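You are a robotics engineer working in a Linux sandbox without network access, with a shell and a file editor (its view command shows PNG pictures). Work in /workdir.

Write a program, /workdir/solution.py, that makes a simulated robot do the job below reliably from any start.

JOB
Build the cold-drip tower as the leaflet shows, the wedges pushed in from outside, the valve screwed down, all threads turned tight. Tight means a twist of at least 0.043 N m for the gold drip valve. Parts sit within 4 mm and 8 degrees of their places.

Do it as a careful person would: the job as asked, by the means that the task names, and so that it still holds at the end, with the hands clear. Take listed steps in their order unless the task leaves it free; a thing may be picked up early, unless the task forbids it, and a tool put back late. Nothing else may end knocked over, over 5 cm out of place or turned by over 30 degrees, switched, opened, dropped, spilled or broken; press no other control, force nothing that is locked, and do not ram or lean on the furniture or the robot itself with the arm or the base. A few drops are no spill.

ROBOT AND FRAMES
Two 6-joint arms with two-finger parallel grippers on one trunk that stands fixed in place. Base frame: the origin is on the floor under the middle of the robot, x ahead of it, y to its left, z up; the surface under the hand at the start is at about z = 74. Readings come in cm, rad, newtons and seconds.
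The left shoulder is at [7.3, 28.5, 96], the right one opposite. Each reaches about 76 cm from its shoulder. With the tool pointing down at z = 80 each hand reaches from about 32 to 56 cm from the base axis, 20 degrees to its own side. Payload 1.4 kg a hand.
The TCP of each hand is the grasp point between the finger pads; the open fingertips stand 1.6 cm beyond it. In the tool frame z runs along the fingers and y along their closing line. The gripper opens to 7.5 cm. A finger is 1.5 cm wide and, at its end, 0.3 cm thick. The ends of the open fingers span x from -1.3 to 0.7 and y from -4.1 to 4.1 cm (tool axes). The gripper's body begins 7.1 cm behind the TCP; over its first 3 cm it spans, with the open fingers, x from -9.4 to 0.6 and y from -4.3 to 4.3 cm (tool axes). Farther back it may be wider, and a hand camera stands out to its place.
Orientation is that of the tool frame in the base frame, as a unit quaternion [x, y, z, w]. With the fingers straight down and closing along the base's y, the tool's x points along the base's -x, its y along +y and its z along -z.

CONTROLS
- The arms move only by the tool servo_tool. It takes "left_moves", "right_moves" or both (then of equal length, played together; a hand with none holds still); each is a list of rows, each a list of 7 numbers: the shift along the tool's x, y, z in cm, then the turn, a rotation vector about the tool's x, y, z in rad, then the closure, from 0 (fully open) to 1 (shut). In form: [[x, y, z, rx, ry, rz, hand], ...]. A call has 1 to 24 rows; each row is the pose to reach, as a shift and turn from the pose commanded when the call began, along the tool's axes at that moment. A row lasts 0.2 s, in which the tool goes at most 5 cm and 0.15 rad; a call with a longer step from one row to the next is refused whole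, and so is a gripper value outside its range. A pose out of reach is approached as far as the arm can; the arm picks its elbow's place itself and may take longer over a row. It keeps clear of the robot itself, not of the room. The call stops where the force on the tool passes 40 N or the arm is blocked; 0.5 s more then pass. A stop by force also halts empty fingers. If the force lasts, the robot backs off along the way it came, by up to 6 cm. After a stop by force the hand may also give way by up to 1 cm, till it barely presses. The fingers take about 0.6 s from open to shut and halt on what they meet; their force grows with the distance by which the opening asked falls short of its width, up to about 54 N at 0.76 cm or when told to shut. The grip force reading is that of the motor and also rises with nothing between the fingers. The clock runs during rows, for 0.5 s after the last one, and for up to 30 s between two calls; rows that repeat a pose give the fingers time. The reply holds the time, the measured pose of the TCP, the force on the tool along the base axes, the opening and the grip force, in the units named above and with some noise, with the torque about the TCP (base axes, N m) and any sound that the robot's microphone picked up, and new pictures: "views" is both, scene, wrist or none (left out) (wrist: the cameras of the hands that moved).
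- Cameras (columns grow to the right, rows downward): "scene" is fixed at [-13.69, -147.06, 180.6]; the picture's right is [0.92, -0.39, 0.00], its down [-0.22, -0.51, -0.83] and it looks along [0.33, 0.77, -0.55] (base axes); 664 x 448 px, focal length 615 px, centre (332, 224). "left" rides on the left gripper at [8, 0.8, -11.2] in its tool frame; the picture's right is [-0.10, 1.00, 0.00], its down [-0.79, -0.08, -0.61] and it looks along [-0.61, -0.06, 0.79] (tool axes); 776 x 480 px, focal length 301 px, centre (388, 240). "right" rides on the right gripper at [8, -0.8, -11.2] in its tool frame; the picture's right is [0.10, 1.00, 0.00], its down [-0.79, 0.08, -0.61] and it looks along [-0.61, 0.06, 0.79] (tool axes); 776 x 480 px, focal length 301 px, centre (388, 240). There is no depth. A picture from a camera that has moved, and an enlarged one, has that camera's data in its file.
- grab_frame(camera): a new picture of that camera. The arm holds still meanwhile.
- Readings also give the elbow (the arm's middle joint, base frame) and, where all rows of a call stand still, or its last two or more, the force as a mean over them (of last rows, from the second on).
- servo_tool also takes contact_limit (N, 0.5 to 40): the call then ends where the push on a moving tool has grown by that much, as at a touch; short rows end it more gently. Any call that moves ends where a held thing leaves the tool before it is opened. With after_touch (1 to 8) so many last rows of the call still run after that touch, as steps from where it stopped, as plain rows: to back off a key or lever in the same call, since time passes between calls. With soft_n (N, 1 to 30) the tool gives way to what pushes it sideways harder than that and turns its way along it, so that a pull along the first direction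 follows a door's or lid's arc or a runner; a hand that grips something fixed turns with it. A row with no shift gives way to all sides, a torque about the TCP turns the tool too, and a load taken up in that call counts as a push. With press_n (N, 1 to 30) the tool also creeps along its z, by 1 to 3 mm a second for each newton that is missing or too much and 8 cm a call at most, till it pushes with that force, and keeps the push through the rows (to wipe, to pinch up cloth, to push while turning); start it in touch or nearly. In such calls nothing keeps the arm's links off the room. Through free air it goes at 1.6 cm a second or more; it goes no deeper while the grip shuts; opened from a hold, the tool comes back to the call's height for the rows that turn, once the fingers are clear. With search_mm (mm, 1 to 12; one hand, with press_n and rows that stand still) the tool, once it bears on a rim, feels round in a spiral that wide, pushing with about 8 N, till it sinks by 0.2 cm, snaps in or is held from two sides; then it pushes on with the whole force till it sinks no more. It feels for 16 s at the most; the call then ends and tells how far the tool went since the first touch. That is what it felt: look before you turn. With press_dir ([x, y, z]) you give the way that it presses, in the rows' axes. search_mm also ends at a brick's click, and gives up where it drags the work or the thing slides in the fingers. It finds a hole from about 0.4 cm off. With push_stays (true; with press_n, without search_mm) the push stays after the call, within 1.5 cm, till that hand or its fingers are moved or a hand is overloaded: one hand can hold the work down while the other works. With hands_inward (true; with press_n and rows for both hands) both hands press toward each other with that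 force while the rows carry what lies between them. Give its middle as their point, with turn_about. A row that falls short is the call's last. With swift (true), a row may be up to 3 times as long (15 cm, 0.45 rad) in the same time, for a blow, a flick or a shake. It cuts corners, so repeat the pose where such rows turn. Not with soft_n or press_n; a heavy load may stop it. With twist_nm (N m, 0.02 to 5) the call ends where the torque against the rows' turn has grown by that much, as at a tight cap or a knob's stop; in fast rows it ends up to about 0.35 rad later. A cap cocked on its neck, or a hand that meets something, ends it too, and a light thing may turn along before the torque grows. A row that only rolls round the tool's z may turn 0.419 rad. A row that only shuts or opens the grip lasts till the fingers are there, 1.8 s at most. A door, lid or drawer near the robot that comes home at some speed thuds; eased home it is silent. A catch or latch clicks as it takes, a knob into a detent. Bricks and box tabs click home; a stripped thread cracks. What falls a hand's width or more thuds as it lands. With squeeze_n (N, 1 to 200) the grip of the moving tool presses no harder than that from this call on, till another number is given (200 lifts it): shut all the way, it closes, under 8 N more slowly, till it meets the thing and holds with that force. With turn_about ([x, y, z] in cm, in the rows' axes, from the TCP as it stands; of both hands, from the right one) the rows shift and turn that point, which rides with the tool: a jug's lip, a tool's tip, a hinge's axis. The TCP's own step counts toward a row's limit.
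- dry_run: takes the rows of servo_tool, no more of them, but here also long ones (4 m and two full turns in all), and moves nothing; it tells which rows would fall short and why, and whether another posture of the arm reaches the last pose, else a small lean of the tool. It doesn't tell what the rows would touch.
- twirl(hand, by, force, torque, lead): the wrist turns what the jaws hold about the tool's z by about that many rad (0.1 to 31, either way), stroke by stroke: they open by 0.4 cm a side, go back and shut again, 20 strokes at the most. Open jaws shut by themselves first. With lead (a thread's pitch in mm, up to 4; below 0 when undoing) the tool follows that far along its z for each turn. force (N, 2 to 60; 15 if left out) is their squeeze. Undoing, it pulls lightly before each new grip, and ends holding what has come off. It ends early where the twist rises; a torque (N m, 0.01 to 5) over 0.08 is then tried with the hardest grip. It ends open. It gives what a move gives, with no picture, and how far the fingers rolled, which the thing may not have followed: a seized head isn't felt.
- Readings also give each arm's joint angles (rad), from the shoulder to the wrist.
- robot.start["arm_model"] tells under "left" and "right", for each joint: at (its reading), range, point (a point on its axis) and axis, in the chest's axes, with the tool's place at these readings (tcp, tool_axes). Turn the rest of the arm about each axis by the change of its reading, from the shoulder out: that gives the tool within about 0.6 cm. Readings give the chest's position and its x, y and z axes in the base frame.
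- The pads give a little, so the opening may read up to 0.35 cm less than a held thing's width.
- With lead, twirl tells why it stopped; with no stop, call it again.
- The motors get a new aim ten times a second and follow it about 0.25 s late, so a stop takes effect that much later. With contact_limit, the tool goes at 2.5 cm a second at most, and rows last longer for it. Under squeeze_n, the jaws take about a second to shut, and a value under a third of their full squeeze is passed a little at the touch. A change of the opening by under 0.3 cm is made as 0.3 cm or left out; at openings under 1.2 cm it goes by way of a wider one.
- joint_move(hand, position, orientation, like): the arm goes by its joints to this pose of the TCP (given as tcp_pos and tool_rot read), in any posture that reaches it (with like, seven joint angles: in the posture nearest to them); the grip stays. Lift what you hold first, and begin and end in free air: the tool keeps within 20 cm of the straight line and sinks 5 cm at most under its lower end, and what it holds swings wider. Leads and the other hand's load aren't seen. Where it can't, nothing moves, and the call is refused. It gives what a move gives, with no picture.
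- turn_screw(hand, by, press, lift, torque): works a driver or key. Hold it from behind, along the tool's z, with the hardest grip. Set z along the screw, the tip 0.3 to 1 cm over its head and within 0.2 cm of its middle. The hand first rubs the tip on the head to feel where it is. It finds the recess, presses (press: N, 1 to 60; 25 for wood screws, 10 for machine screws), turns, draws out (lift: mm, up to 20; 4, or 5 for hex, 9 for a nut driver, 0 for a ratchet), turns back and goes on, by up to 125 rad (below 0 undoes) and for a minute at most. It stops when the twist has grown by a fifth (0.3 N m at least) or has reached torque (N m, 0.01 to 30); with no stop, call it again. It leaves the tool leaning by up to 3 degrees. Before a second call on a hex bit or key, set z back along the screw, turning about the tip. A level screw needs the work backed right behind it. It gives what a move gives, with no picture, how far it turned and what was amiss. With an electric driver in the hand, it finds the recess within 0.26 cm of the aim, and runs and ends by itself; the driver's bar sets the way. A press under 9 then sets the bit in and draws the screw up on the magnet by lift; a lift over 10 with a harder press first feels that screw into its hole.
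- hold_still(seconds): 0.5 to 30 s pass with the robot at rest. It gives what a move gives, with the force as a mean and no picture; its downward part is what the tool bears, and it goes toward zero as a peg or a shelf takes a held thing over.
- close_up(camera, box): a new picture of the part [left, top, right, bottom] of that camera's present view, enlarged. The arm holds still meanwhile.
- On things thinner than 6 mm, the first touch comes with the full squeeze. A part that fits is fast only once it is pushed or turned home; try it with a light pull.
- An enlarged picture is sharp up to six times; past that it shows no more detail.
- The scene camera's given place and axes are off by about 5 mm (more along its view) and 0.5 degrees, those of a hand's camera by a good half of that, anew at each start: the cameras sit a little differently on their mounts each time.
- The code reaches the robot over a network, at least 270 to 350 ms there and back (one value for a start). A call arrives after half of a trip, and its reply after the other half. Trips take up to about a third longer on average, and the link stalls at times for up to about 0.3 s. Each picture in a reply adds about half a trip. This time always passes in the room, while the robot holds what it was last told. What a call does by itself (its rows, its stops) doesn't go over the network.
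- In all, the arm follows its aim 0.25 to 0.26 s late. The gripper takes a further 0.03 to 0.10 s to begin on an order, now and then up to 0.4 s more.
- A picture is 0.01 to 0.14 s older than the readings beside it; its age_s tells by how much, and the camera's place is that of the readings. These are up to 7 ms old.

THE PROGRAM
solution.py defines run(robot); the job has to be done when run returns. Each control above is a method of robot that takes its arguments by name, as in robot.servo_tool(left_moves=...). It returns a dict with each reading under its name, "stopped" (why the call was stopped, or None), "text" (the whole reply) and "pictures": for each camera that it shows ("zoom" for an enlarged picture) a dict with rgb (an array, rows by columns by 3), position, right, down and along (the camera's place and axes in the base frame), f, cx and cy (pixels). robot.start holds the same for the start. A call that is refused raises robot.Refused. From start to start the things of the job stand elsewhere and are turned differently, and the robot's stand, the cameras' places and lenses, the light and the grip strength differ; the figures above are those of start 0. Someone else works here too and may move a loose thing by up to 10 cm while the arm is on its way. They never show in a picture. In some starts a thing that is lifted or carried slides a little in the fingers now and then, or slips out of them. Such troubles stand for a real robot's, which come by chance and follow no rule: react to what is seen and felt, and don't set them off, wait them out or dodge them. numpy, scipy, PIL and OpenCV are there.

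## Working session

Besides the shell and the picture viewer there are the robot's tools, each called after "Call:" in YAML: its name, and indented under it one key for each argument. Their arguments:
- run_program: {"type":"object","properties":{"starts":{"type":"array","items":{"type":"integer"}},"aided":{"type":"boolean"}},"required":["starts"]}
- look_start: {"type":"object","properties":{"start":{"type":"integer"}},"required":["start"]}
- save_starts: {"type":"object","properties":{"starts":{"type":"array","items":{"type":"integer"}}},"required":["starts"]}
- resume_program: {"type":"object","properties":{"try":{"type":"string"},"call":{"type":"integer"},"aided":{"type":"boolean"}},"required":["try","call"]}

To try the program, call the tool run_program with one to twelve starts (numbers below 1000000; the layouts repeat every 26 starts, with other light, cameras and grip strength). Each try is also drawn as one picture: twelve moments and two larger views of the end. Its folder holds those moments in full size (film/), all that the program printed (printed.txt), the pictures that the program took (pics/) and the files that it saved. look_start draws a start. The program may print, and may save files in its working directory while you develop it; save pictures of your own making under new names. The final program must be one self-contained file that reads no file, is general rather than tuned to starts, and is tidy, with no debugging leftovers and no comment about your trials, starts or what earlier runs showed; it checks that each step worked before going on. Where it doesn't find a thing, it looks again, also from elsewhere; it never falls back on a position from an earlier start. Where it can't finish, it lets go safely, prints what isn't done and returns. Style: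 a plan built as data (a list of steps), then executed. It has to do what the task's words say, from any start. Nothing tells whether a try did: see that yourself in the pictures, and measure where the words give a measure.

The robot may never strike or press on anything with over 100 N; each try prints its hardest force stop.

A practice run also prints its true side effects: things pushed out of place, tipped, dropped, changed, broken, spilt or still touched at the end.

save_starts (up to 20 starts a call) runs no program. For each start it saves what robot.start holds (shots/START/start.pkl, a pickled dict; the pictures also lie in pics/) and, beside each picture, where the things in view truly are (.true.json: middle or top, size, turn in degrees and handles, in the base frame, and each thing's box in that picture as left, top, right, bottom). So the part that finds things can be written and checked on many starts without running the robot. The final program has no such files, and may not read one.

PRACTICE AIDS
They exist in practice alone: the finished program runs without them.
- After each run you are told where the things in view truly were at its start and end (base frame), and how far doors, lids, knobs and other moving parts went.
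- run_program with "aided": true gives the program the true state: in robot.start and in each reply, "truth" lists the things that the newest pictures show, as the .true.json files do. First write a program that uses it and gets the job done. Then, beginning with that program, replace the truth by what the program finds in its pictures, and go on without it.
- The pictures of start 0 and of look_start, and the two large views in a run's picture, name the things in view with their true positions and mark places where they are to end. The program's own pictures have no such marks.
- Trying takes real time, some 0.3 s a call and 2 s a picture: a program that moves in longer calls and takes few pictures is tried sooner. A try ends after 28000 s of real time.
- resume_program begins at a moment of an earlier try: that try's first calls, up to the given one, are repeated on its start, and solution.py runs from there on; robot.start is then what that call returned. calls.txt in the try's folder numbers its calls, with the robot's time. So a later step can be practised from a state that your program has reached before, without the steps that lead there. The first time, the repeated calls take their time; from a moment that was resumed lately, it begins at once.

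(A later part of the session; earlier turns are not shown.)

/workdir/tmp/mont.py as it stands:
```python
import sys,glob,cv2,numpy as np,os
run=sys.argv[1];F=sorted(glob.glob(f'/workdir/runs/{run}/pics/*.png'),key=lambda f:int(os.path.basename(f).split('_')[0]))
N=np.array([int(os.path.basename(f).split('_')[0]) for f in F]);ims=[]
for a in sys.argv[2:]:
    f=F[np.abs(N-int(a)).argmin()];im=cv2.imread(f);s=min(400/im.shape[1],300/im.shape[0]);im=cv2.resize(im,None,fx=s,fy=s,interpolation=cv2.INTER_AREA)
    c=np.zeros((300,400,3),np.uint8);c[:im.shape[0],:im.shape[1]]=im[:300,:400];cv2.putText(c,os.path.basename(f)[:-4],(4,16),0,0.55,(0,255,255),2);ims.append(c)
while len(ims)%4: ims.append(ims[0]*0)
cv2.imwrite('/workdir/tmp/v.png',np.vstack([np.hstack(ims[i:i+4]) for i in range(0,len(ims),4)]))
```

```bash
cd /workdir && cat src/35_finding.py src/72_dragging.py; sed -n '/^def survey/,$p' src/60_hands.py
```

```text
# ---------------------------------------------------------------- finding things on the table

Kind = namedtuple('Kind', 'count stuff turns')
Kind.__doc__ = "How many there are, what they look made of, and how often they look the same in a full turn."
KINDS = {
    'leaflet': Kind(1, 'paper', 1), 'base': Kind(1, 'wood', 2), 'long shelf': Kind(1, 'wood', 2),
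    'short shelf': Kind(1, 'wood', 2), 'rack': Kind(1, 'warm', 2), 'upright': Kind(2, 'wood', 2),
    'stand': Kind(1, 'warm', 4), 'blue glass': Kind(1, 'blue', 0), 'dish': Kind(1, 'gold', 0), 'lid': Kind(1, 'wood', 0),
    'rest': Kind(1, 'warm', 2), 'valve': Kind(1, 'warm', 1), 'wedge': Kind(2, 'warm', 1), 'collar': Kind(1, 'white', 0),
    'spreader': Kind(1, 'white', 0), 'basket': Kind(1, 'steel', 0), 'brewing glass': Kind(1, 'glass', 0),
    'carafe': Kind(1, 'glass', 0),
}
SHELVES = ('long shelf', 'short shelf')
LOOK_ALIKE = (SHELVES, ('lid', 'dish', 'basket', 'collar', 'spreader', 'brewing glass', 'carafe'))
TABLE_LOW, TABLE_HIGH = np.array([15, -80]), np.array([88, 66])
# The lean in degrees and the height of things as they lie.
USUAL = {'valve': (84, 0.48), 'leaflet': (31.5, 0), 'upright': (0, 0.4), 'short shelf': (0, 0.7), 'long shelf': (0, 0.7)}
TIPPED = {'blue glass': (90, 2.8), 'carafe': (90, 2.5), 'brewing glass': (70, 1.7), 'basket': (73, 1.55), 'collar': (38, 0.8)}
RACK_PITCH, KNOB = 9.0, 8.2
WHITE_MIDDLES = {'collar': 1.1, 'spreader': 2.0}
LEAST_SUPPORT = {'base': 0.65, 'long shelf': 0.68, 'short shelf': 0.68, 'rack': 0.6, 'blue glass': 0.42, 'brewing glass': 0.42,
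                 'carafe': 0.42, 'leaflet': 0.66, 'basket': 0.5, 'wedge': 0.5, 'valve': 0.5, 'spreader': 0.5}


def resting(kind, x, y, yaw, tipped=False):
    """The pose of a thing that lies in its usual way, or tipped over, with its middle over a spot."""
    lean, height = TIPPED[kind] if tipped else USUAL.get(kind, (0, 0))
    rotation = turn(Z * yaw) @ turn(Y * lean * DEG)
    return pose((*((x, y) - (rotation @ SHAPES[kind].middle)[:2]), TABLE + height), rotation)


def is_tipped(kind, where):
    return kind in TIPPED and lean_of(where) > 0.5


def resting_doubt(kind, where, shift=1.0, yaw=0.2):
    """How far a thing that rests on the table may be from its usual pose."""
    if is_tipped(kind, where):
        return doubt(shift, 0.05, 0.1, 0.2, where[:3, :3] @ SHAPES[kind].middle)
    rise, lean = {'valve': (0.04, 0.07), 'leaflet': (1.5, 0.05), 'upright': (0.03, 0.006), 'short shelf': (0.6, 0.1),
                  'long shelf': (0.6, 0.1)}.get(kind, (0.01, 0.002))
    pivot = where[:3, :3] @ (KNOB * Z if kind == 'valve' else SHAPES[kind].middle * (1, 1, 0))
    return doubt(shift, lean, rise, yaw if KINDS[kind].turns else 1e-3, pivot)


def readings(kind, where, fallen=False):
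    """A pose and those that look like it: a shelf may lean, a wedge point another way, a vessel that has fallen lie any way."""
    middle = carry(where, SHAPES[kind].middle)
    if kind in SHELVES:
        return [about(middle, roll * where[:3, 0]) @ where for roll in (0, -0.27, 0.27)]
    if fallen and kind in TIPPED:
        return [where] + [resting(kind, *middle[:2], step * np.pi / 6, tipped=step > 0) for step in range(13)]
    return [about(carry(where, -X), Z * quarter * np.pi / 2) @ where for quarter in range(4 if kind == 'wedge' else 1)]


def ramp(values, low, high):
    return np.clip((values - low) / (high - low), 0, 1)


def stuffs(view):
    """For each kind of stuff, how much each pixel of the halved picture looks like it, judged against the table."""
    if 'stuffs' not in view.levels:
        red, green, blue = cv2.split(2 * np.log(view.level(2)))
        light, warmth = (red + green + blue) / 3, red - blue
        bare = (np.abs(warmth) < 0.22) & (view.mask[::2, ::2] == 0)
        bare &= light > np.percentile(np.append(light[bare], 0), 70) - 0.5
        for width in (0.1, 0.06, 0.04):
            sums = cv2.resize(np.dstack([light, warmth, 0 * light + 1]) * (bare[..., None] + np.float32(1e-4)), None, fx=0.125,
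                              fy=0.125, interpolation=cv2.INTER_AREA)
            sums = cv2.resize(cv2.GaussianBlur(sums, (0, 0), width * sums.shape[1]), light.shape[::-1])
            lighter, warmer = light - sums[..., 0] / sums[..., 2], warmth - sums[..., 1] / sums[..., 2]
            bare &= (np.abs(lighter) < 2.5 * width) & (np.abs(warmer) < 0.04 + width / 2)
        warm, cold = ramp(warmer, 0.05, 0.2), ramp(-warmer, 0.06, 0.2)
        plain = 1 - np.maximum(ramp(warmer, 0.12, 0.25), cold)
        view.levels['stuffs'] = {
            'table': plain * (1 - warm) * ramp(lighter, -0.45, -0.25) * ramp(lighter, 0.25, 0.12), 'warm': warm, 'blue': cold,
            'wood': np.maximum(warm, ramp(-lighter, 0.15, 0.4) * ramp(warmer, -0.03, 0.05)) * ramp(lighter, 0.05, -0.1),
            'gold': np.maximum(ramp(warmer, 0.3, 0.7), ramp(lighter, 0.1, 0.25)), 'white': plain * ramp(lighter, 0.03, 0.12),
            'steel': plain * ramp(np.abs(lighter), 0.08, 0.25), 'paper': 0 * cold + 1,
            'glass': plain * ramp(-lighter, 0.02, 0.08) * ramp(lighter, -0.7, -0.4)}
    return view.levels['stuffs']


def patches(view, shape, where, most=70):
    """Points, level with a thing's middle, that show inside its outline and in a ring around it."""
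    middle = carry(where, shape.middle)
    lens = {'rgb': np.zeros((64, 64, 3)), 'cx': 32.5, 'cy': 32.5}
    ray = middle - view.camera[:3, 3]
    lens['f'] = 30 * np.linalg.norm(ray) / (shape.radius + 1.3)
    sketch = View(lens, pose(view.camera[:3, 3], turn(swing(Z, unit(ray)))))
    for piece in shape.pieces:
        sketch.cover(carry(where, piece), sketch.mask)
    sketch.mask[:3], sketch.mask[32, 32] = 0, 1
    away = cv2.distanceTransform(1 - sketch.mask, cv2.DIST_L2, 3) * (shape.radius + 1.3) / 30
    found = [np.argwhere(part)[:, ::-1] for part in (away == 0, (away > 0.25) & (away < 1.3))]
    return [sketch.on_level(pixels[np.linspace(0, len(pixels) - 1, most).astype(int)], middle[2]) for pixels in found]


def sampled(view, stuff, points, taken, unknown):
    """How much the picture looks like a stuff at these points."""
    pixels = view.project(points)[0]
    columns, rows = np.moveaxis(np.clip(pixels, 0, view.size - 1).astype(int), -1, 0)
    known = (np.abs(pixels - view.size / 2) < view.size / 2).all(-1) & (taken[rows, columns] == 0)
    return np.where(known, stuffs(view)[stuff][rows // 2, columns // 2], unknown)


def likeness(view, kind, where, shifts, taken):
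    """For each shift of a thing's pose, how much its inside looks like its stuff, and its surroundings like the table."""
    inside, around = (points + shifts[:, None] for points in patches(view, SHAPES[kind], where))
    return sampled(view, KINDS[kind].stuff, inside, taken, 0.35).mean(1), sampled(view, 'table', around, taken, 0.5).mean(1)


def sightings(view, kind, taken, tipped=False, most=4):
    """The likeliest poses of a thing in a view, by its outline and colour; taken marks what is explained already."""
    shape, (_, stuff, turns) = SHAPES[kind], KINDS[kind]
    lying = resting(kind, 0, 0, 0, tipped)
    width, length = np.sort(np.abs(lying[:2, :3]) @ (shape.high - shape.low))
    step = {'rest': 0.6, 'valve': 0.4}.get(kind, np.clip(width / 7, 0.35, 1.0) if turns else 0.4)
    yaws = np.linspace(0, 2 * np.pi / turns, int(1.3 * length / step / turns), endpoint=False) if turns else [0.0]
    yaws = np.arange(-3, 4) * 0.05 if kind == 'leaflet' else np.arange(16) * np.pi / 8 if tipped else yaws
    xs, ys = np.mgrid[TABLE_LOW[0]:TABLE_HIGH[0]:step, TABLE_LOW[1]:TABLE_HIGH[1]:step]
    spots = np.dstack([xs, ys, np.full(xs.shape, carry(lying, shape.middle)[2])])
    depth, window = view.project(spots)[1], (int(width / step) | 1,) * 2
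    filled = cv2.blur(sampled(view, stuff, spots, taken, 0), window)
    around = cv2.blur(sampled(view, 'table', spots, taken, 0.4), np.multiply(window, 3))
    spots = spots[(filled > (0.12 if kind == 'rest' else 0.3)) & (around > (0.45 if width < 3 else 0.2))
                  & (depth > 8) & (depth < view.focal * width / 5)]
    cells, found = np.floor(unit(spots - view.camera[:3, 3])[:, :2] * 3.5), [np.zeros((0, 4))]
    for cell in np.unique(cells, axis=0):
        there = spots[(cells == cell).all(1)]
        starts, shifts = [resting(kind, *there.mean(0)[:2], yaw, tipped) for yaw in yaws], there - there.mean(0)
        scores = np.array([np.prod(likeness(view, kind, start, shifts, taken), 0) for start in starts])
        if tipped or len(yaws) < 8 and turns < 2:
            scale = 2 ** int(np.clip(np.log2(0.9 * step * view.focal / view.project(there.mean(0))[1]), 0, 3))
            scores = np.sqrt(scores) * [1.4 * match(view, shape, start, shifts, scale) for start in starts]
        found.append(np.column_stack([scores.max(0), there[:, :2], np.take(yaws, scores.argmax(0))]))
    found, result = np.vstack(found), []
    while len(found) and len(result) < most and found[:, 0].max() > 0.25:
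        best = found[found[:, 0].argmax()]
        result.append(resting(kind, *best[1:]))
        found = found[np.linalg.norm(found[:, 1:3] - best[1:3], axis=1) > max(width, length / 3) * 0.8]
    return result


# ---------------------------------------------------------------- drawing in what cannot be taken

OUT_OF_REACH = 10.0
TIP = both_fingers([(0.65, 0.276, 1.6), (-0.42, 0.276, 1.6)], 0.0)
Rake = namedtuple('Rake', 'point setbacks touch push')
Rake.__doc__ = """A point of a part, how far behind it a corner of the shut fingers may be set, how far behind it that touches,
and the push that keeps it in a hollow."""
RAKES = {'lid': Rake((0, 0, 1.9), (0.1,), 0.1, 5.0), 'collar': Rake((0, 0, 2.05), (0.0,), 0.0, 3.0),
         'dish': Rake((0, 0, 1.65), (0.0,), 0.0, 4.0), 'wedge': Rake((-0.8, 0, 0.45), (1.6, 2.0, 2.5, 3.0), 1.0, 0.0),
         'spreader': Rake((0, 0, 0.75), (1.3, 1.8, 2.3), 1.0, 0.0), **dict.fromkeys(SHELVES, Rake((0, 0, 0.6), (-0.9,), -1.6, 0.0))}


def least_taking_cost(world, thing, where, things):
    return min(taking_costs(arm, thing, where, things).min() for arm in world.arms)


@lru_cache
def corner_down():
    """Tool poses whose lowest point, a square corner of the shut fingers, is at the origin."""
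    heading, tilt, roll = np.random.default_rng(2).uniform(-np.pi, np.pi, (3, 24000))
    angles = np.column_stack([heading, (165 - 57 * np.abs(np.sin(tilt))) * DEG, 80 * np.sin(roll) * DEG])
    tools = np.tile(np.eye(4), (len(angles), 1, 1))
    tools[:, :3, :3] = Rotation.from_euler('ZYZ', angles).as_matrix()
    corners = TIP @ tools[:, :3, :3].swapaxes(1, 2)
    tools[:, :3, 3] = -corners[range(len(angles)), corners[..., 2].argmin(1)]
    return tools


def free_shifts(world, thing):
    """Straight ways along the table that are free for a thing."""
    things, start = obstacles(world, thing, *world.all('rest') * (thing.kind in SHELVES)), thing.pose
    least = min(room_at(thing.shape, start, things) - 0.1, 1.0)
    for angle in np.arange(24) * 15 * DEG:
        for distance in np.arange(1, 11):
            shift = distance * turn(Z * angle) @ X
            if room_at(thing.shape, shifted(start, shift), things) < least or not world.within(thing.corners + shift, 1.0):
                break
            if distance in (3, 5, 7, 10):
                yield shift


def drawn(thing, shift):
    """Where a thing comes to lie after a shift; a shelf that leans on the rest's end tips level if it is pushed up onto it."""
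    where = shifted(thing.pose, shift)
    uphill = lean_of(where) > 0.1 and shift @ unit(where[:3, 2] * (1, 1, 0)) < -1.9
    return about(thing.middle + shift, uphill * swing(where[:3, 2], Z)) @ where


def raking_poses(arm, thing, things, start, way):
    """Tool poses with which an arm can draw a corner of its fingers along a way from a start, and the strain of each."""
    tools = pose(start) @ corner_down()
    tools = tools[arm.margin(arm.solve(tools)) > 0][:1200]
    joints = arm.solve(np.stack([tools, backed(tools, STANDOFF), pose(way / 2) @ tools, pose(way) @ tools], 1))
    margin, room = arm.margin(joints).min(1), np.full(len(tools), -1.0)
    usable = margin > 0
    if usable.any():
        usable[usable] = Space(arm, {thing: thing.pose}, 0.0).clearance(joints[usable, 0]) > 0.4
    if usable.any():
        room[usable] = Space(arm, things, 0.0).clearance(joints[usable], 2.5, wary=True).reshape(usable.sum(), -1).min(1)
    return tools, strain_of(arm, tools, room, margin)


def plan_drag(world, thing, most_strain):
    """The arm, the tool's pose and the shift of the best way to drag a thing toward where it can be taken, if there is one."""
    things, rake, best = obstacles(world, thing), RAKES[thing.kind], (9 * TOO_COSTLY,)
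    shifts = [(least_taking_cost(world, thing, drawn(thing, 0.7 * shift), {}) + np.linalg.norm(shift) / 10
               + least_taking_cost(world, thing, drawn(thing, shift), things), shift) for shift in free_shifts(world, thing)]
    for (cost, shift), setback, arm in itertools.product(sorted(shifts, key=lambda option: option[0]), rake.setbacks, world.arms):
        if cost + 2 * setback < best[0]:
            way = shift + unit(shift) * (setback - rake.touch)
            tools, strains = raking_poses(arm, thing, things, carry(thing.pose, rake.point) - setback * unit(shift), way)
            options = [(cost + strain + 2 * (setback + tool[2, 2]), arm, tool, way)
                       for tool, strain in zip(tools, strains) if strain < most_strain]
            best = min([best] + options, key=lambda option: option[0])
    return best[1:]


def find_along(world, camera, thing, way):
    """Finds a thing that may have stayed behind anywhere on its way to its believed place."""
    view = world.picture(camera, np.vstack([thing.surroundings(), thing.surroundings() - way]))
    spread = resting_doubt(thing.kind, thing.pose, 1.2, 0.5)
    fits = [world.fit(view, thing.shape, start, spread, thing)[0]
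            for share in np.linspace(0, 1, 5) for start in readings(thing.kind, shifted(thing.pose, -share * way))]
    found = max(fits, key=lambda fit: fit.support * fit.share).pose
    thing.local = found if thing.kind in SHELVES else resting(thing.kind, *carry(found, thing.shape.middle)[:2], yaw_of(found))
    thing.loosen(spread / 4)
    sight(world, camera, thing)


def drag(thing, arm, tool, shift):
    """Sets the shut fingers' end into a hollow of a thing, or behind it, and pulls it along the table."""
    reach_for(arm, thing, Grasp(inverse(thing.pose) @ tool, 0.0, 0.0), 0.0)
    start = arm.pose
    try:
        arm.bear_down(RAKES[thing.kind].push)
        arm.glide(shifted(arm.pose, shift), 2.0, free=False)
    finally:
        arm.bear_down(0.0)
    way = difference(arm.pose, start)[:3] * (1, 1, 0)
    thing.local = shifted(thing.local, way)
    arm.glide(shifted(arm.pose, 3 * Z), 3.0, free=False)
    back_away(arm, least=7)
    arm.grip(FULL_OPENING)
    find_along(arm.world, arm.camera, thing, way)


def draw_in(world, thing, things, most_strain=1.5 * TOO_COSTLY):
    """Drags a low part until a hand can take it from among some things; tells whether it was dragged."""
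    drags = 0
    while drags < 4 and thing.kind in RAKES and least_taking_cost(world, thing, thing.pose, things) > OUT_OF_REACH / (2 if drags else 1):
        way = plan_drag(world, thing, most_strain)
        if not way:
            break
        drag(thing, *way)
        drags += 1
    return drags > 0
def survey(world):
    """Finds all things and calibrates the arms on them."""
    for arm in world.arms:
        arm.resync()
        world.find_fingers(arm)
    world.scan(world.picture(world.scene), ['leaflet', 'base', *SHELVES, 'rack', 'upright'])
    search_from_lookouts(world, least=2)
    if len(world.missing()) > 3 + 2 * world.attempt:
        world.things = [thing for thing in world.things if thing.certain or thing.kind in ('rack', 'upright') and thing.credit > 0.8]
        for arm in world.arms:
            arm.tool.start_over()
        raise Trouble('the cameras do not agree on where the parts are')
    for kind in GRASPS:
        if len(world.all(kind)) < KINDS[kind].count and (world.attempt < 2 or kind in ('base', 'upright')):
            world.things = [thing for thing in world.things if thing.kind != 'rack' or world.all('upright')]
            raise Trouble(f'the {kind} is not to be seen')
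    for leaflet in world.all('leaflet'):
        leaflet.certain = True
    if not world.all('rest'):
        assume_rest(world)
    found = [carry(thing.pose, thing.shape.hull)[:, :2] for thing in world.things if thing.certain and thing.kind != 'leaflet']
    world.area = np.percentile(np.vstack(found), (0, 100), axis=0)
```

```bash
cd /workdir && python3 tmp/mont.py 053_start108 1108 1109 1118 1122 1128 1131 1150 1154 1158 1176 1186 1192; sed -n '1,/^class Seating/p' src/65_handling.py | head -300
```

```text
# ---------------------------------------------------------------- picking and placing

def obstacles(world, *without):
    return {thing: thing.pose for thing in world.things if thing not in without}


def clear_of(arm, space, tool, directions, least=0.0):
    """The nearest pose that is well clear of everything, by the roomiest straight way from a tool pose along one of some directions."""
    distances, best = np.arange(0, 16.1, 1.0), (-np.inf, tool)
    for rank, direction in enumerate(directions):
        tools = np.array([shifted(tool, distance * direction) for distance in distances])
        joints = arm.solve(tools)
        margin, room = arm.margin(joints), space.clearance(np.nan_to_num(joints))
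        fine = np.cumprod((margin > min(0.02, margin[0] - 0.01)) & (room > min(room[0], 0.6) - 0.2))
        risk = np.cumsum(0.5 * np.exp(-np.maximum(room, 0) / 0.45) * (distances > 0))
        merit = np.minimum(room, 2.5) - risk - 0.02 * distances - 0.3 * np.maximum(least - distances, 0) - 0.25 * min(rank, 2)
        merit -= 99 * (1 - fine) + 2 * (room < 1)
        best = max(best, (merit.max(), tools[merit.argmax()]), key=lambda option: option[0])
    return best[1]


def back_away(arm, least=0.0):
    """Draws a hand, with what it holds, straight back from what is near it."""
    for directions, distance in (([Z] if arm.held else [-arm.pose[:3, 2]], least), ([Z, -arm.pose[:3, 2], *level_ways(arm.pose)], 0)):
        goal = clear_of(arm, space_for(arm), arm.pose, directions, distance)
        if np.linalg.norm(difference(goal, arm.pose)) > 0.5:
            arm.glide(goal, 5.0, free=False)


def take_bearings(arm, besides=()):
    """Makes sure of where a hand is by the things that its camera sees; gives that view."""
    view = arm.world.picture(arm.camera)
    if not arm.world.landmarks(view, besides=besides):
        arm.tool.unsettle(0.015)
        arm.world.landmarks(view, besides=besides)
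    return view


def sight(world, camera, thing, may_be_hidden=False):
    """Finds a thing near its believed place; a loose thing that is not there is forgotten."""
    for eye in (camera, world.scene):
        view = world.picture(eye, thing.surroundings())
        seen, loose = world.follow(view, thing, (1.5, 4, 9)), thing not in world.placed.values()
        if seen is not None:
            break
    if seen is None and may_be_hidden:
        return
    if not seen or loose and world.misread(view, thing):
        if loose:
            world.forget(thing)
        raise Trouble(f'the {thing.kind} is not where it was')


def track_base(world):
    """Finds the tower's base near its believed place, or else wherever a camera shows it; tells whether it did."""
    base, cameras = world.placed['base'], [world.left.camera, world.right.camera, world.scene]
    if any(world.follow(world.picture(camera, base.surroundings(8)), base, (1, 5, 25)) for camera in cameras):
        return True
    before = base.pose
    for view in map(world.picture, cameras[::-1]):
        for guess in sightings(view, 'base', view.mask):
            yaw = yaw_of(before) + wrap(yaw_of(guess) - yaw_of(before), np.pi)
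            base.put(None, resting('base', *guess[:2, 3], yaw), resting_doubt('base', guess))
            if world.follow(view, base, (1,), lenience=-0.2):
                return True
    base.put(None, before, resting_doubt('base', before))
    return False


def find_tower(world):
    """Makes sure that the tower stands where it is believed to."""
    before = world.placed['base'].pose
    if not track_base(world):
        raise Trouble('the tower is not to be seen')
    if np.linalg.norm(difference(world.placed['base'].pose, before) * (1, 1, 1, 10, 10, 10)) > 1:
        raise Trouble('the tower has moved')


def roll_call(world, view, part):
    """Makes sure that the things around a part are where they were; one that was moved may now be in the hand's way."""
    views, base = [view], world.placed.get('base')
    for thing in world.things:
        missed_in_vain = np.linalg.norm(thing.middle - world.last_seen.get(thing.kind, 0)) < 1.5
        if thing is part or thing.parent or thing.kind in ('leaflet', 'rest') or missed_in_vain or not thing.certain:
            continue
        if np.linalg.norm((thing.middle - part.middle)[:2]) < 38:
            best = max(world.evidence(view, thing) for view in views)
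            if best < 0.48 and not any(view.shows(view.project(thing.corners)[0]).all() for view in views[1:]):
                views.append(world.picture(world.scene, thing.surroundings(), 3.0))
                best = max(best, world.evidence(views[-1], thing))
            if 0 <= best < 0.42 and thing is base:
                find_tower(world)
            elif 0 <= best < 0.42:
                world.forget(thing)
                raise Trouble(f'the {thing.kind} has been moved')


def steer(arm, frame, goal, look, weights, tries, free=True):
    """Moves an arm until a frame that rides on it is at a goal, and looks after each move; tells whether it got there."""
    for _ in range(tries):
        error = difference(goal(), frame.pose)
        if np.abs(weights @ error).max() > 5 and np.linalg.norm(error * (1, 1, 1, 10, 10, 10)) > 0.7:
            arm.glide(goal() @ inverse(frame.pose) @ arm.pose, 3.0, free)
        else:
            arm.trim(error, frame.pose[:3, 3], weights, free)
        look()
        if np.abs(weights @ difference(goal(), frame.pose)).max() < 1:
            return True
    return False


def tolerances(across, along, lean, yaw, way=Z):
    """Weights that bring an error of a pose below one where it is within these bounds."""
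    return block_diag(np.eye(3) / across + np.outer(way, way) * (1 / along - 1 / across), np.diag([1 / lean, 1 / lean, 1 / yaw]))


def reach_for(arm, thing, grasp, opening):
    """Brings the open fingers around a thing."""
    world, tool = arm.world, thing.pose @ grasp.tool
    make_room(arm, arm.solve(tool))
    arm.grip(opening)
    travel(arm, arm.solve(clear_of(arm, space_for(arm), tool, [-tool[:3, 2]], least=8.0)))
    roll_call(world, take_bearings(arm, [thing]), thing)
    sight(world, arm.camera, thing)
    planned, needed = space_for(arm, [thing]).clearance(np.nan_to_num(arm.solve(np.array([tool, thing.pose @ grasp.tool]))))
    if needed < min(planned, 0.3) - 0.7:
        raise Trouble(f'there is no room to take the {thing.kind} that way')
    for distance, across, tries, most in ((STANDOFF, 0.5, 1, 2.0), (2.2, 0.25, 3, 0.55), (0.0, 0.16, 4, 0.5)):
        if distance < np.linalg.norm(difference(thing.pose @ grasp.tool, arm.pose)[:3]) - 1 or not distance:
            steer(arm, arm.tool, lambda: backed(thing.pose @ grasp.tool, distance),
                  lambda: sight(world, arm.camera, thing, may_be_hidden=True), tolerances(across, across, 0.03, 0.03), tries)
            if np.linalg.norm(difference(backed(thing.pose @ grasp.tool, distance), arm.pose)[:3]) > most:
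                raise Trouble(f'the fingers do not get to the {thing.kind}')


def close_on(arm, thing, grasp, squeeze):
    arm.grip(0.0, squeeze)
    if abs(arm.opening + 0.1 - grasp.width) > 0.5:
        arm.grip(opening_for(grasp))
        thing.loosen(doubt(0.5, 0.05) if thing.parent else resting_doubt(thing.kind, thing.pose, 1.2))
        raise Trouble(f'the fingers missed the {thing.kind}')


def pick(thing, move):
    """Takes a thing and lifts it clear."""
    arm, grasp = move.arm, move.grasp
    thing.local = thing.local @ move.turn
    reach_for(arm, thing, grasp, opening_for(grasp))
    close_on(arm, thing, grasp, SQUEEZES.get(thing.kind, 25))
    in_mortise = thing.kind == 'wedge' and thing.parent
    thing.attach(arm.tool)
    thing.local = shifted(thing.local, -(thing.local @ grasp.tool)[1, 3] * Y)
    thing.loosen(doubt(0.1, 0.02, yaw=0.35 if grasp.rough and thing.kind == 'wedge' else 0.02,
                       pivot=arm.pose[:3, 3] - thing.pose[:3, 3]))
    arm.take(thing, grasp)
    arm.world.fallen.discard(thing.kind)
    if grasp.rough and thing.shape.round:
        thing.loosen(doubt(0.25, 0.12, pivot=carry(arm.pose, PAD) - thing.pose[:3, 3]))
    if in_mortise:
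        arm.glide(shifted(arm.pose, -1.5 * thing.pose[:3, 0]), 3.0, free=False)
    arm.glide(shifted(arm.pose, 3 * Z), 3.0, free=False)
    back_away(arm)
    see_held(arm, first=True)


def may_have_slid(arm):
    arm.held.loosen(doubt(0.025, 0.004, pivot=arm.pose[:3, 3] - arm.held.pose[:3, 3]))


def view_held(arm):
    """A close view of what a hand holds, with room for a tall thing's having slid down."""
    thing = arm.held
    return arm.world.picture(arm.camera, np.vstack([thing.surroundings(0.3), thing.corners - 1.8 * (thing.kind in TALL) * Z]))


def find_slide(arm, view):
    """Looks whether a tall thing hangs lower or higher between the fingers than believed; tells by how much."""
    def merit(fit):
        return fit.support + 0.4 * view.level_support(thing.shape, fit.pose)

    thing, pad = arm.held, carry(arm.pose, PAD)
    if thing.kind not in TALL:
        return 0.0
    so_far = max(pad[2] - carry(thing.pose @ arm.hold.tool, PAD)[2], 0)
    slides = np.arange(-round(2 * so_far) / 2, np.clip(thing.corners[:, 2].max() - pad[2] + 1.0, 1.0, 3.6), 0.5)
    swings = (0.0,) if view.source is arm.camera else np.linspace(-0.18, 0.18, 7)
    leeway = doubt(0.15, 0.02, rise=0.3, pivot=pad - thing.pose[:3, 3])
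    starts = [about(pad, angle * arm.pose[:3, 1]) @ shifted(thing.pose, -slide * Z) for slide in slides for angle in swings]
    fit = max((arm.world.fit(view, thing.shape, start, leeway, thing)[0] for start in starts), key=merit)
    if np.linalg.norm(difference(fit.pose, thing.pose)[:3]) < 0.6 or fit.support < 0.35 or merit(fit) < 1.17 and not thing.shape.clear:
        return 0.0
    slide = np.linalg.norm(carry(fit.pose @ inverse(thing.pose), pad) - pad)
    thing.put(arm.tool, fit.pose, leeway)
    return slide


def find_swing(arm, view):
    """Looks whether a long thing has swung about the fingers' closing line."""
    def fit_at(angle):
        return arm.world.fit(view, thing.shape, about(pad, angle * arm.pose[:3, 1]) @ thing.pose, leeway, thing)[0]

    thing, pad = arm.held, carry(arm.pose, PAD)
    if thing.kind in ('valve', 'base', *SHELVES):
        leeway = doubt(0.25, 0.03, pivot=pad - thing.pose[:3, 3])
        needed = max(fit_at(0.0).support + 0.08, 0.75)
        best = max(map(fit_at, np.linspace(-0.24, 0.24, 13) if needed < 0.9 else [0.0]), key=lambda fit: fit.support)
        if best.support > needed and best.length > 8:
            thing.put(arm.tool, best.pose, leeway)


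def see_held(arm, first=False):
    """Measures how a thing sits in the fingers, and makes sure that they hold it well.

    An upright shows only its edge to the hand's camera; after the first look, its sliding is left to the other hand's."""
    may_have_slid(arm)
    view = view_held(arm)
    slide = find_slide(arm, view) if first or arm.held.kind != 'upright' else 0.0
    find_swing(arm, view)
    if (arm.world.follow(view, arm.held) is False or slide > 1.1) and arm.held.kind != 'upright':
        arm.slip()


def set_back(arm):
    """Sets a thing that is badly held back where it was taken."""
    thing, before = arm.held, arm.taken_at @ inverse(arm.hold.tool)
    goal = shifted(arm.taken_at, max((before - arm.taken_at @ thing.local)[2, 3] - 0.2, 0.3) * Z)
    if np.linalg.norm(difference(goal, arm.pose) * (1, 1, 0, 10, 10, 10)) > 2:
        travel(arm, arm.solve(clear_of(arm, space_for(arm), goal, [Z], least=4.0)))
    arm.glide(goal, 3.0, free=False)
    arm.release(opening_for(arm.hold))
    thing.put(None, before, doubt(0.6, 0.02, rise=0.2, yaw=0.2))


def mend_hold(arm):
    """Sees to a thing that has slipped: it has left the fingers, or they have caught it again."""
    arm.world.call('hold_still', seconds=1.5)
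    arm.world.fallen.add(arm.held.kind)
    arm.gripped = arm.opening
    if arm.opening < 0.25:
        arm.world.forget(arm.held)
        return arm.release(0.0)
    find_slide(arm, view_held(arm))
    if arm.held.kind != 'upright':
        set_back(arm)
    arm.slipped = False


def vantages(arm, focus):
    """Postures, and their camera poses, from which a point shows clear of the fingers."""
    joints = np.random.default_rng(1).uniform((-1.9, -0.8, -1.0, -2.6, -1.3, -1.9), (1.9, 1.6, 1.35, -0.2, 1.3, 1.9), (30000, 6))
    joints[0] = arm.joints
    cameras = arm.tool.outer @ chain(joints)[:, 6] @ arm.camera.local
    rays = focus - cameras[:, :3, 3]
    right, down, ahead = (rays[:, None] @ cameras[:, :3, :3])[:, 0].T
    distance = np.linalg.norm(rays, axis=1)
    dip = -rays[:, 2] / distance
    usable = (distance > 17) & (distance < 48) & (dip > 0.14) & (dip < 0.75) & (np.abs(right) < ahead - 6) & (down > 5 - 0.78 * ahead)
    usable &= (down < -0.15 * ahead - 3) | (down < 0.1 * ahead) & (np.abs(right) > 0.35 * ahead + 5)
    return joints[usable], cameras[usable]


def promise(view, shape, where, foci):
    """The information about a shape's pose, about the middle of some points, that close pictures of these would give."""
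    points, tangents, length = view.edges(shape, where, gap=2.0, most=120)
    near = cdist(carry(where, points), foci).min(1) < 6
    if near.sum() < 4:
        return np.zeros((6, 6))
    slope = view.normals(shape, where, points[near], tangents[near])[2]
    slope[:, 3:6] += cross(where[:3, 3] - foci.mean(0), slope[:, :3])
    blur = 0.15 + 0.025 * view.focal / np.linalg.norm(foci.mean(0) - view.camera[:3, 3])
    return size_aside(slope.T @ slope * min(length / len(points), 25 / near.sum()) / blur ** 2)


def watch_from_aside(arm, foci, part, entry, supports, postures):
    """Takes an arm's camera to where it best measures a part, at an entry pose, against its supports.

    The other arm is going to pass the postures.  Tells whether there is such a place."""
    world, busy, focus = arm.world, arm.world.other(arm), foci.mean(0)
    joints, cameras = vantages(arm, focus)
    centres, radii = busy.balls(postures[-1])
    ray = unit(focus - carry(busy.tool.outer @ chain(postures[-1])[0, 6], busy.camera.local[:3, 3]))
    rays = focus - cameras[:, :3, 3]
    merits = (np.linalg.norm(cross(ray, unit(rays) * (1, 1, 0)), axis=1) + 0.5) / np.sqrt(np.linalg.norm(rays, axis=1))
    merits *= np.exp(-0.06 * np.abs(joints - arm.joints).sum(1)) * (space_for(arm).clearance(joints, 4.0) > 3.5)
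    known = np.linalg.inv(9 * part.doubt_from(supports[0], part.pose[:3, 3]) + doubt(0.1, 0.01))
    poses, options = {**obstacles(world), part: entry}, []
    for i in itertools.islice((i for i in np.argsort(-merits) if merits[i] and apart(arm, joints[i], busy, postures) > 7), 50):
        view = View(arm.camera.lens, cameras[i])
        view.balls, promises = np.column_stack([centres[0], np.maximum(radii, 0.3)]), []
        for thing in (part, *supports):
            view.solids = [(other.shape, where) for other, where in poses.items() if other is not thing]
            promises.append(promise(view, thing.shape, poses[thing], foci))
        own, place = promises[0], sum(promises[1:]) + np.linalg.inv(doubt(0.3, 0.006))
        left = np.diag(np.linalg.inv(known + own @ np.linalg.solve(own + place, place)))
        options.append((left @ (1, 1, 0.5, 9, 9, 9 * (not part.shape.round)) / np.sqrt(merits[i]), i))
    for _, i in sorted(options)[:3]:
        try:
            travel(arm, joints[i])
```

View /workdir/tmp/v.png

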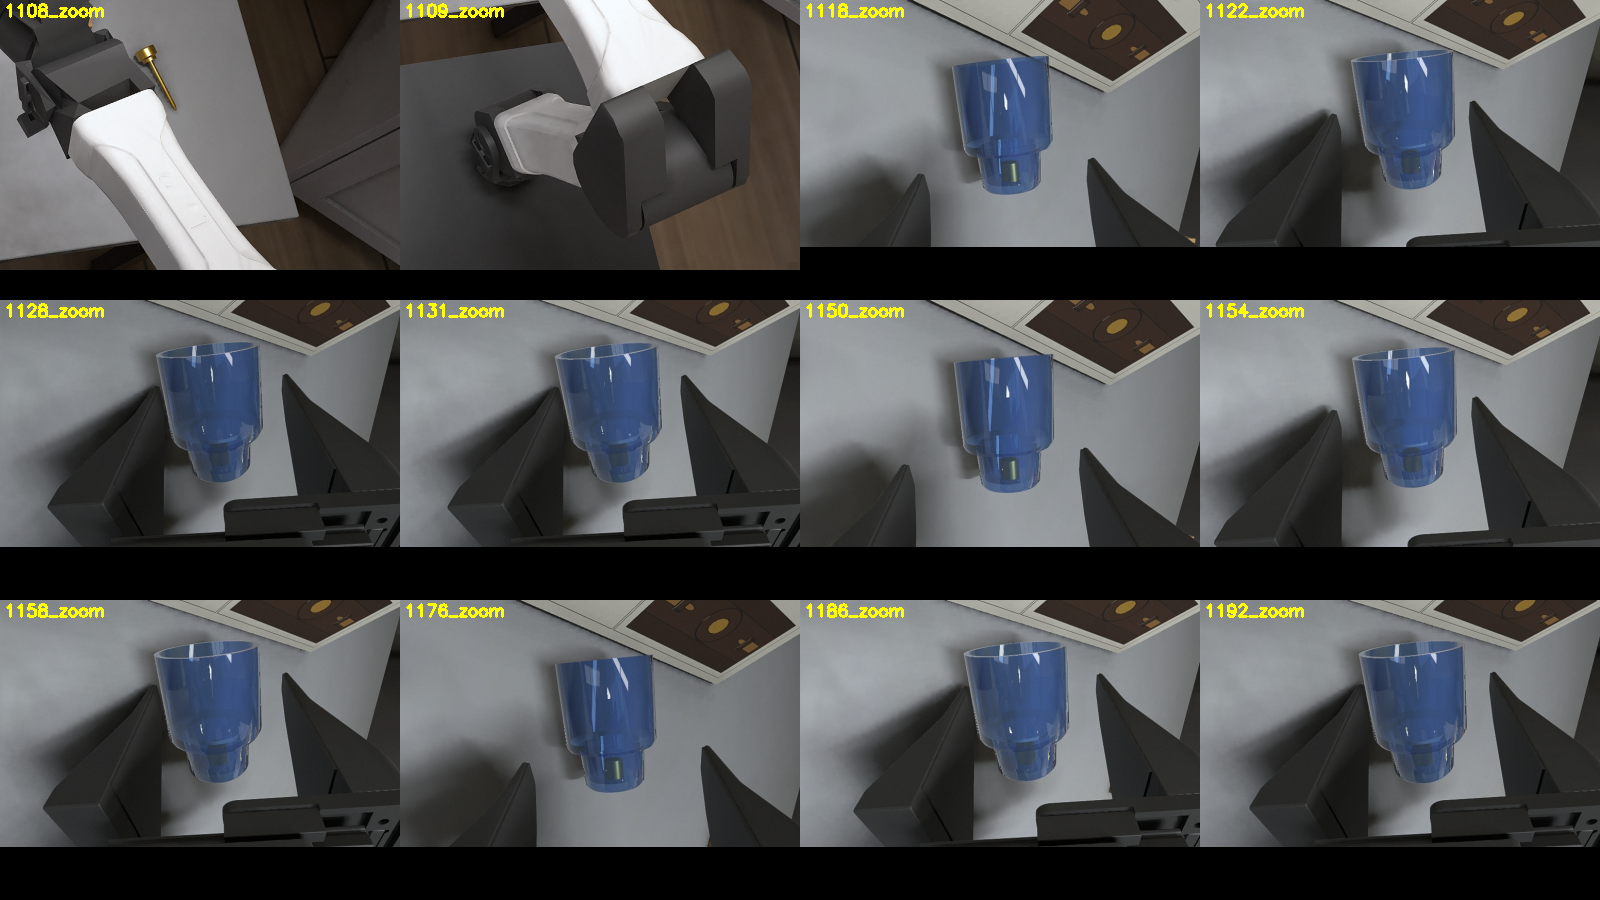

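```bash
cd /workdir && sed -n '/^class View/,/def level_support/p' src/30_vision.py | head -60; sed -n '/    def view/,/def observe/p' src/55_world.py; sed -n '/def explained/,$p' src/55_world.py | sed -n '12,200p'; sed -n '1,/^def survey/p' src/60_hands.py | sed -n '/^LOOKOUTS/,$p'; sed -n '/^def glass/,/^$/p' src/20_shapes.py
```

```text
class View:
    """A picture, the pose of its camera, and the solids that may stand in the line of sight."""

    def __init__(self, picture, camera):
        self.rgb, self.camera = picture['rgb'], camera
        self.focal, self.centre = picture['f'], np.array([picture['cx'], picture['cy']]) - 0.5
        self.size = np.array(self.rgb.shape[1::-1])
        self.mask = np.zeros(self.rgb.shape[:2], np.uint8)
        self.solids, self.balls = [], np.zeros((0, 4))
        self.levels = {}

    def level(self, scale):
        """The picture with evened-out noise, reduced by a power of two."""
        if scale not in self.levels:
            if scale == 1:
                self.levels[1] = cv2.GaussianBlur(16 * np.sqrt(self.rgb + np.float32(8)), (0, 0), 0.7)
            else:
                self.levels[scale] = cv2.pyrDown(self.level(scale // 2))
        return self.levels[scale]

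    @cached_property
    def grain(self):
        """The size of the steps in colour that the noise makes."""
        pixels = (np.mgrid[0.05:0.95:20j, 0.05:0.95:20j].reshape(2, -1).T) * self.size + np.random.default_rng(0).uniform(size=(400, 2))
        return np.median(self.steps(pixels, np.tile((0.8, 0.6), (400, 1)), 0, 1))

    def project(self, points):
        """Pixels and depths of points."""
        local = (points - self.camera[:3, 3]) @ self.camera[:3, :3]
        depth = np.maximum(local[..., 2], 1e-3)
        return self.centre + self.focal * local[..., :2] / depth[..., None], depth

    def on_level(self, pixels, height):
        """Where the rays of these pixels meet a level plane."""
        flat = (np.asarray(pixels, float) - self.centre) / self.focal
        rays = np.concatenate([flat, np.ones_like(flat[..., :1])], -1) @ self.camera[:3, :3].T
        return self.camera[:3, 3] + rays * (height - self.camera[2, 3]) / np.minimum(rays[..., 2:], -1e-3)

    def shows(self, pixels, margin=4):
        inside = ((pixels >= margin) & (pixels < self.size - margin)).all(-1)
        index = np.clip(pixels, 0, self.size - 1).astype(int)
        return inside & (self.mask[index[..., 1], index[..., 0]] == 0)

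    def edges(self, shape, where, gap=4.0, most=320):
        """Visible edge points of a shape, in its frame and about gap pixels apart, their tangents, and the edges' length."""
        eye = carry(inverse(where), self.camera[:3, 3])
        points, tangents = map(np.vstack, zip((shape.points, shape.tangents), shape.outline(eye)))
        shown = np.flatnonzero(self.shows(self.project(carry(where, points))[0]))
        apart = shape.SPACING * self.focal / np.linalg.norm(eye - shape.middle)
        stride = max(1, int(gap / apart), len(shown) // (2 * most))
        points, tangents = points[shown[::stride]], tangents[shown[::stride]]
        keep = ~shape.hides(points, eye) & (np.abs((unit(points - eye) * tangents).sum(1)) < 0.96)
        outer = carry(where, points)
        rays = unit(outer - self.camera[:3, 3])
        for other, there in self.solids:
            offset = carry(there, other.middle) - self.camera[:3, 3]
            near = keep & (offset @ offset - (rays @ offset) ** 2 < other.radius ** 2)
            if near.any():
                back = inverse(there)
                keep[near] = ~other.hides(carry(back, outer[near]), carry(back, self.camera[:3, 3]))
    def view(self, camera, picture):
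        """A view with the robot's own parts marked as standing in the way."""
        for arm in self.arms:
            if arm.camera is camera:
                arm.read_picture(picture)
        view = View(picture, camera.pose)
        view.source = camera
        for arm in self.arms:
            if arm.camera is camera:
                pieces = [[*FINGER_BACK[:2], *FINGER_PAD[:3], (-2.6, 0, -1.125)],
                          [*FINGER_BACK[1:], (0.65, 0, -7), (-9.9, 0, -5.1), (-9.9, 2.3, -7), (-2.6, 0, -1.125)]]
                for half in [half for piece in pieces for half in np.split(both_fingers(piece, arm.opening), 2)]:
                    view.cover(carry(arm.pose, half), view.mask)
                view.cover(carry(arm.pose, list(itertools.product((-9.6, 0.9), (-5.2, 5.2), (-5.9, -14)))), view.mask)
                view.mask = cv2.dilate(view.mask, np.ones((5 + 2 * int(view.focal / 300),) * 2, np.uint8))
            else:
                centres, radii = arm.balls(arm.joints)
                view.balls = np.vstack([view.balls, np.column_stack([centres[0], np.maximum(radii, 0.3) + 0.1])])
        return view

    def picture(self, camera, points=None, most=4.0):
        """A new view, enlarged on these points."""
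        whole = View(camera.lens, camera.pose)
        pixels = np.clip(whole.project(points)[0] if points is not None else [(0, 0), whole.size], 0, whole.size)
        share = np.clip(((pixels.max(0) - pixels.min(0) + 16) / whole.size).max(), 1 / most, 1)
        if share > 0.85:
            return self.view(camera, self.call('grab_frame', camera=camera.name)['pictures'][camera.name])
        corner = np.clip((pixels.max(0) + pixels.min(0) - share * whole.size) / 2, 0, (1 - share) * whole.size)
        return self.close_up(camera, [*corner, *(corner + share * whole.size)])

    def close_up(self, camera, part):
        return self.view(camera, self.call('close_up', camera=camera.name, box=[int(value) for value in part])['pictures']['zoom'])

    def fit(self, view, shape, where, covariance, ignored=None):
        """Fits a shape whose pose, as the view's camera sees it, has this covariance."""
        view.camera = view.source.pose
        view.solids = [(thing.shape, thing.pose) for thing in self.things if thing is not ignored] + [(DECK, np.eye(4))]
        ray = unit(carry(where, shape.middle) - view.camera[:3, 3])
        slopes = np.array([np.hstack([np.eye(3), -skew(offset)]) for offset in shape.corners @ where[:3, :3].T])
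        slopes = (np.eye(3) - np.outer(ray, ray)) @ slopes
        reach = 2.2 * np.sqrt(np.trace(slopes @ covariance @ slopes.swapaxes(1, 2), axis1=1, axis2=2).mean())
        prior = np.linalg.inv(covariance + 1e-8 * np.eye(6))
        if reach < 0.7:
            return fit_pose(view, shape, where, prior, reach / 2), prior
        span = 0 if shape.round and lean_of(where) < 0.5 else min(int(np.sqrt(covariance[5, 5]) * shape.radius * 4), 6)
        return search(view, shape, where, prior, min(reach, 8.0), np.arange(-span, span + 1) * 0.45 / shape.radius), prior

    def observe(self, view, thing, leeway, least):

    def try_kind(self, view, kind, where, shift):
        """Fits a kind of thing near a resting pose; tells the fit and how much speaks for it, 0 if it is not there."""
        shape, slope = SHAPES[kind], view.source.slope(where[:3, 3])
        covariance = np.diag(np.diag(slope @ self.belief.covariance @ slope.T) * (0, 0, 1, 1, 1, 0))
        fit = self.fit(view, shape, where, covariance + resting_doubt(kind, where, shift, shift / shape.radius))[0]
        inside, around = likeness(view, kind, fit.pose, np.zeros((1, 3)), self.explained(view))
        plausible = inside[0] > (0.2 if shape.clear else 0.38) and around[0] > (0.75 if kind == 'wedge' and fit.support < 0.67 else 0.45)
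        enough = 0.27 if kind == 'rest' and fit.support > 0.85 else 0.45
        plausible = (plausible or shape.radius > 7 and fit.support > 0.72) and fit.share > enough
        if KINDS[kind].stuff == 'white':
            middle = sampled(view, 'white', carry(fit.pose, WHITE_MIDDLES[kind] * Z), view.mask, 0)
            plausible = plausible and (middle > 0.5) == (kind == 'spreader')
        plausible = plausible and fit.support > LEAST_SUPPORT.get(kind, 0.55) and self.vacant(kind, fit.pose)
        return fit, (fit.support - 0.4) * fit.length * plausible

    def free_rack_slots(self):
        """The poses in which an upright that is not known of could stand in the rack."""
        slots = [resting('upright', *carry(rack.pose, side * RACK_PITCH / 2 * X)[:2], yaw_of(rack.pose))
                 for rack in self.all('rack') for side in (-1, 1)]
        return [slot for slot in slots if self.vacant('upright', slot)]

    def guesses(self, view, kind):
        if kind == 'upright':
            return self.free_rack_slots()
        postures = (False, True) if kind in self.fallen and kind in TIPPED else (False,)
        return [guess for tipped in postures for guess in sightings(view, kind, self.explained(view), tipped)]

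    def scan(self, view, kinds):
        """Looks for missing things in a view and confirms each by a close picture."""
        for kind in [kind for kind in kinds if kind in self.missing()]:
            shape = SHAPES[kind]
            view.camera, view.solids = view.source.pose, []
            for guess in self.guesses(view, kind):
                if kind in self.missing() and self.vacant(kind, guess) and not self.strays(guess):
                    fit = self.try_kind(view, kind, guess, 0.5)[0]
                    if fit.support > LEAST_SUPPORT.get(kind, 0.55) - 0.15 and fit.share > 0.25:
                        around = carry(fit.pose, shape.corners + 1.5 * np.sign(shape.corners - shape.middle))
                        self.confirm(self.picture(view.source, around, 6.0), kind, fit.pose)

    def vacant(self, kind, where):
        """Whether no known thing fills the place."""
        inner = carry(where, SHAPES[kind].hull)
        return all((thing.shape.distance(carry(inverse(thing.pose), inner)) < -0.3).mean() < 0.15 and
                   np.linalg.norm(thing.middle - carry(where, SHAPES[kind].middle)) > (0.5 if 'rest' in (kind, thing.kind) else 2.5)
                   for thing in self.things)

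    def confirm(self, view, kind, where):
        """Takes a sighting in, as the kind of thing that fits the view best."""
        pixel = view.project(carry(where, SHAPES[kind].middle))[0]
        options = []
        for rival in next((group for group in LOOK_ALIKE if kind in group), [kind]):
            tipped = rival == kind and is_tipped(kind, where)
            spot = view.on_level(pixel, carry(resting(rival, 0, 0, 0, tipped), SHAPES[rival].middle)[2])
            for start in readings(rival, resting(rival, *spot[:2], yaw_of(where), tipped), rival in self.fallen):
                options.append((rival, *self.try_kind(view, rival, start, 0.3 if rival == kind else 0.6)))
        kind, fit, merit = max(options, key=lambda option: option[2])
        for thing in self.all(kind):
            if merit > 0 and KINDS[kind].count == 1 and fit.support > thing.credit + 0.1 and not thing.parent:
                self.things.remove(thing)
        if merit > 0 and kind in self.missing():
            usual = resting(kind, *carry(fit.pose, SHAPES[kind].middle)[:2], yaw_of(fit.pose), is_tipped(kind, fit.pose))
            thing = Thing(self.belief, kind, usual, resting_doubt(kind, usual, 4.0))
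            slope = thing.slope(usual[:3, 3]) - view.source.slope(usual[:3, 3])
            self.belief.update(slope, fit.information, fit.information @ difference(fit.pose, usual))
            thing.first_ray, thing.credit = unit(thing.middle - view.camera[:3, 3]), fit.support
            thing.certain = kind == 'leaflet' and fit.support > 0.9
            self.things += [thing] * (not self.misread(view, thing))
            for rack in self.all('rack') if kind == 'upright' and fit.support > 0.75 else ():
                rack.certain = np.linalg.norm((rack.middle - thing.middle)[:2]) < RACK_PITCH

    def second_looks(self, view):
        """Looks closely at the uncertain things that a view shows from a new side, and drops those that others make needless."""
        for thing in self.things:
            if thing.shows_anew(view) and view.shows(view.project(thing.corners)[0]).mean() > 0.45:
                self.follow(self.picture(view.source, thing.surroundings(), 6.0), thing, (1, 2))
        mistaken = [thing for thing in self.things if thing.kind in SHELVES and thing.credit < 0.85 and self.misread(view, thing)]
        mistaken += [b for a, b in itertools.combinations(self.things, 2) if a.kind == b.kind and np.linalg.norm(a.middle - b.middle) < 1.5]
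        self.things = [thing for thing in self.things if thing.parent or not (self.strays(thing.pose) or thing in mistaken)]
        self.things = [thing for thing in self.things if thing.certain or thing.kind in self.missing()]

    def search_with(self, camera):
        """Scans all that a camera sees: the whole picture, then, for small things, its parts."""
        whole = self.picture(camera)
        self.landmarks(whole)
        self.second_looks(whole)
        self.scan(whole, KINDS)
        for corner in itertools.product((0, 0.32, 0.64), repeat=2):
            small = [kind for kind in self.missing() if SHAPES[kind].radius < 7]
            pixels = (corner + np.mgrid[0:0.36:6j, 0:0.36:6j].reshape(2, -1).T) * (whole.size - 1)
            spots = whole.on_level(pixels, TABLE)[:, :2]
            useful = ((spots > TABLE_LOW) & (spots < TABLE_HIGH)).all(1) & whole.shows(pixels, 0)
            if small and useful.mean() > 0.2:
                self.scan(self.close_up(camera, [*pixels[0], *pixels[-1]]), small)
LOOKOUTS = ((32, 46, 96, 5, 6), (36, 34, 96, 20, 38), (32, 10, 96, -70, 22), (24, 40, 96, 5, -10), (44, 58, 102, 35, 30),
            (30, 30, 98, -95, 5), (44, 14, 98, -20, 22))


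def lookout(arm, spot):
    """A high posture from which the hand's camera sees a part of the arm's side of the table; it varies from attempt to attempt."""
    x, y, z, heading, tilt = spot + bool(arm.world.attempt) * arm.world.random.uniform((-4, -7, 0, -30, -10), (0, 7, 4, 30, 10))
    return arm.solve(pose((x, y * arm.outward, z), tool_axes(heading * arm.outward * DEG, tilt * DEG)))


def search_from_lookouts(world, least=0):
    """Takes each arm's camera to its lookouts, to the least number of them or until all things are known."""
    for arm in world.arms:
        park(arm)
    if world.missing():
        world.search_with(world.scene)
    for number, spot in enumerate(LOOKOUTS):
        for arm in world.arms:
            joints = lookout(arm, spot)
            if (number < least or world.missing()) and arm.margin(joints[None])[0] > 0:
                make_room(arm, joints)
                if space_for(arm).clearance(joints)[0] > 2.5:
                    travel(arm, joints)
                    world.search_with(arm.camera)


def look_again(world, kind, attempt):
    """Looks for a lost thing: first from where the cameras are, then from the lookouts, at last also for its having fallen."""
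    if attempt > 1:
        world.fallen.add(kind)
    if attempt:
        return search_from_lookouts(world)
    spot = world.last_seen.get(kind, np.zeros(3))
    for camera in sorted([arm.camera for arm in world.arms], key=lambda eye: np.linalg.norm(eye.pose[:3, 3] - spot))[:1] + [world.scene]:
        if kind in world.missing():
            world.search_with(camera)


def find_lost(world):
    """Looks for whatever has left its place, so that nothing is set down on it."""
    for kind, attempt in itertools.product(list(world.last_seen), range(2)):
        if len(world.all(kind)) < KINDS[kind].count:
            look_again(world, kind, attempt)


def assume_rest(world):
    """A rest that does not show is taken to lie square under the raised shelves."""
    raised = [thing for thing in world.things if thing.kind.endswith('shelf') and thing.pose[2, 3] > TABLE + 0.4]
    if raised:
        where = resting('rest', *np.mean([shelf.middle[:2] for shelf in raised], axis=0), yaw_of(raised[0].pose) + np.pi / 2)
        world.things.append(Thing(world.belief, 'rest', where, resting_doubt('rest', where, 2.0)))
        world.things[-1].certain = True


def survey(world):
def glass(height):
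    return [(0, 0), (1.8, 0), (2.09, 2.6), (2.63, 2.6), (2.8, 2.8), (2.8, height), (2.55, height), (2.55, 2.95), (1.72, 2.95),
            (1.68, 0.4), (0, 0.4)]
```

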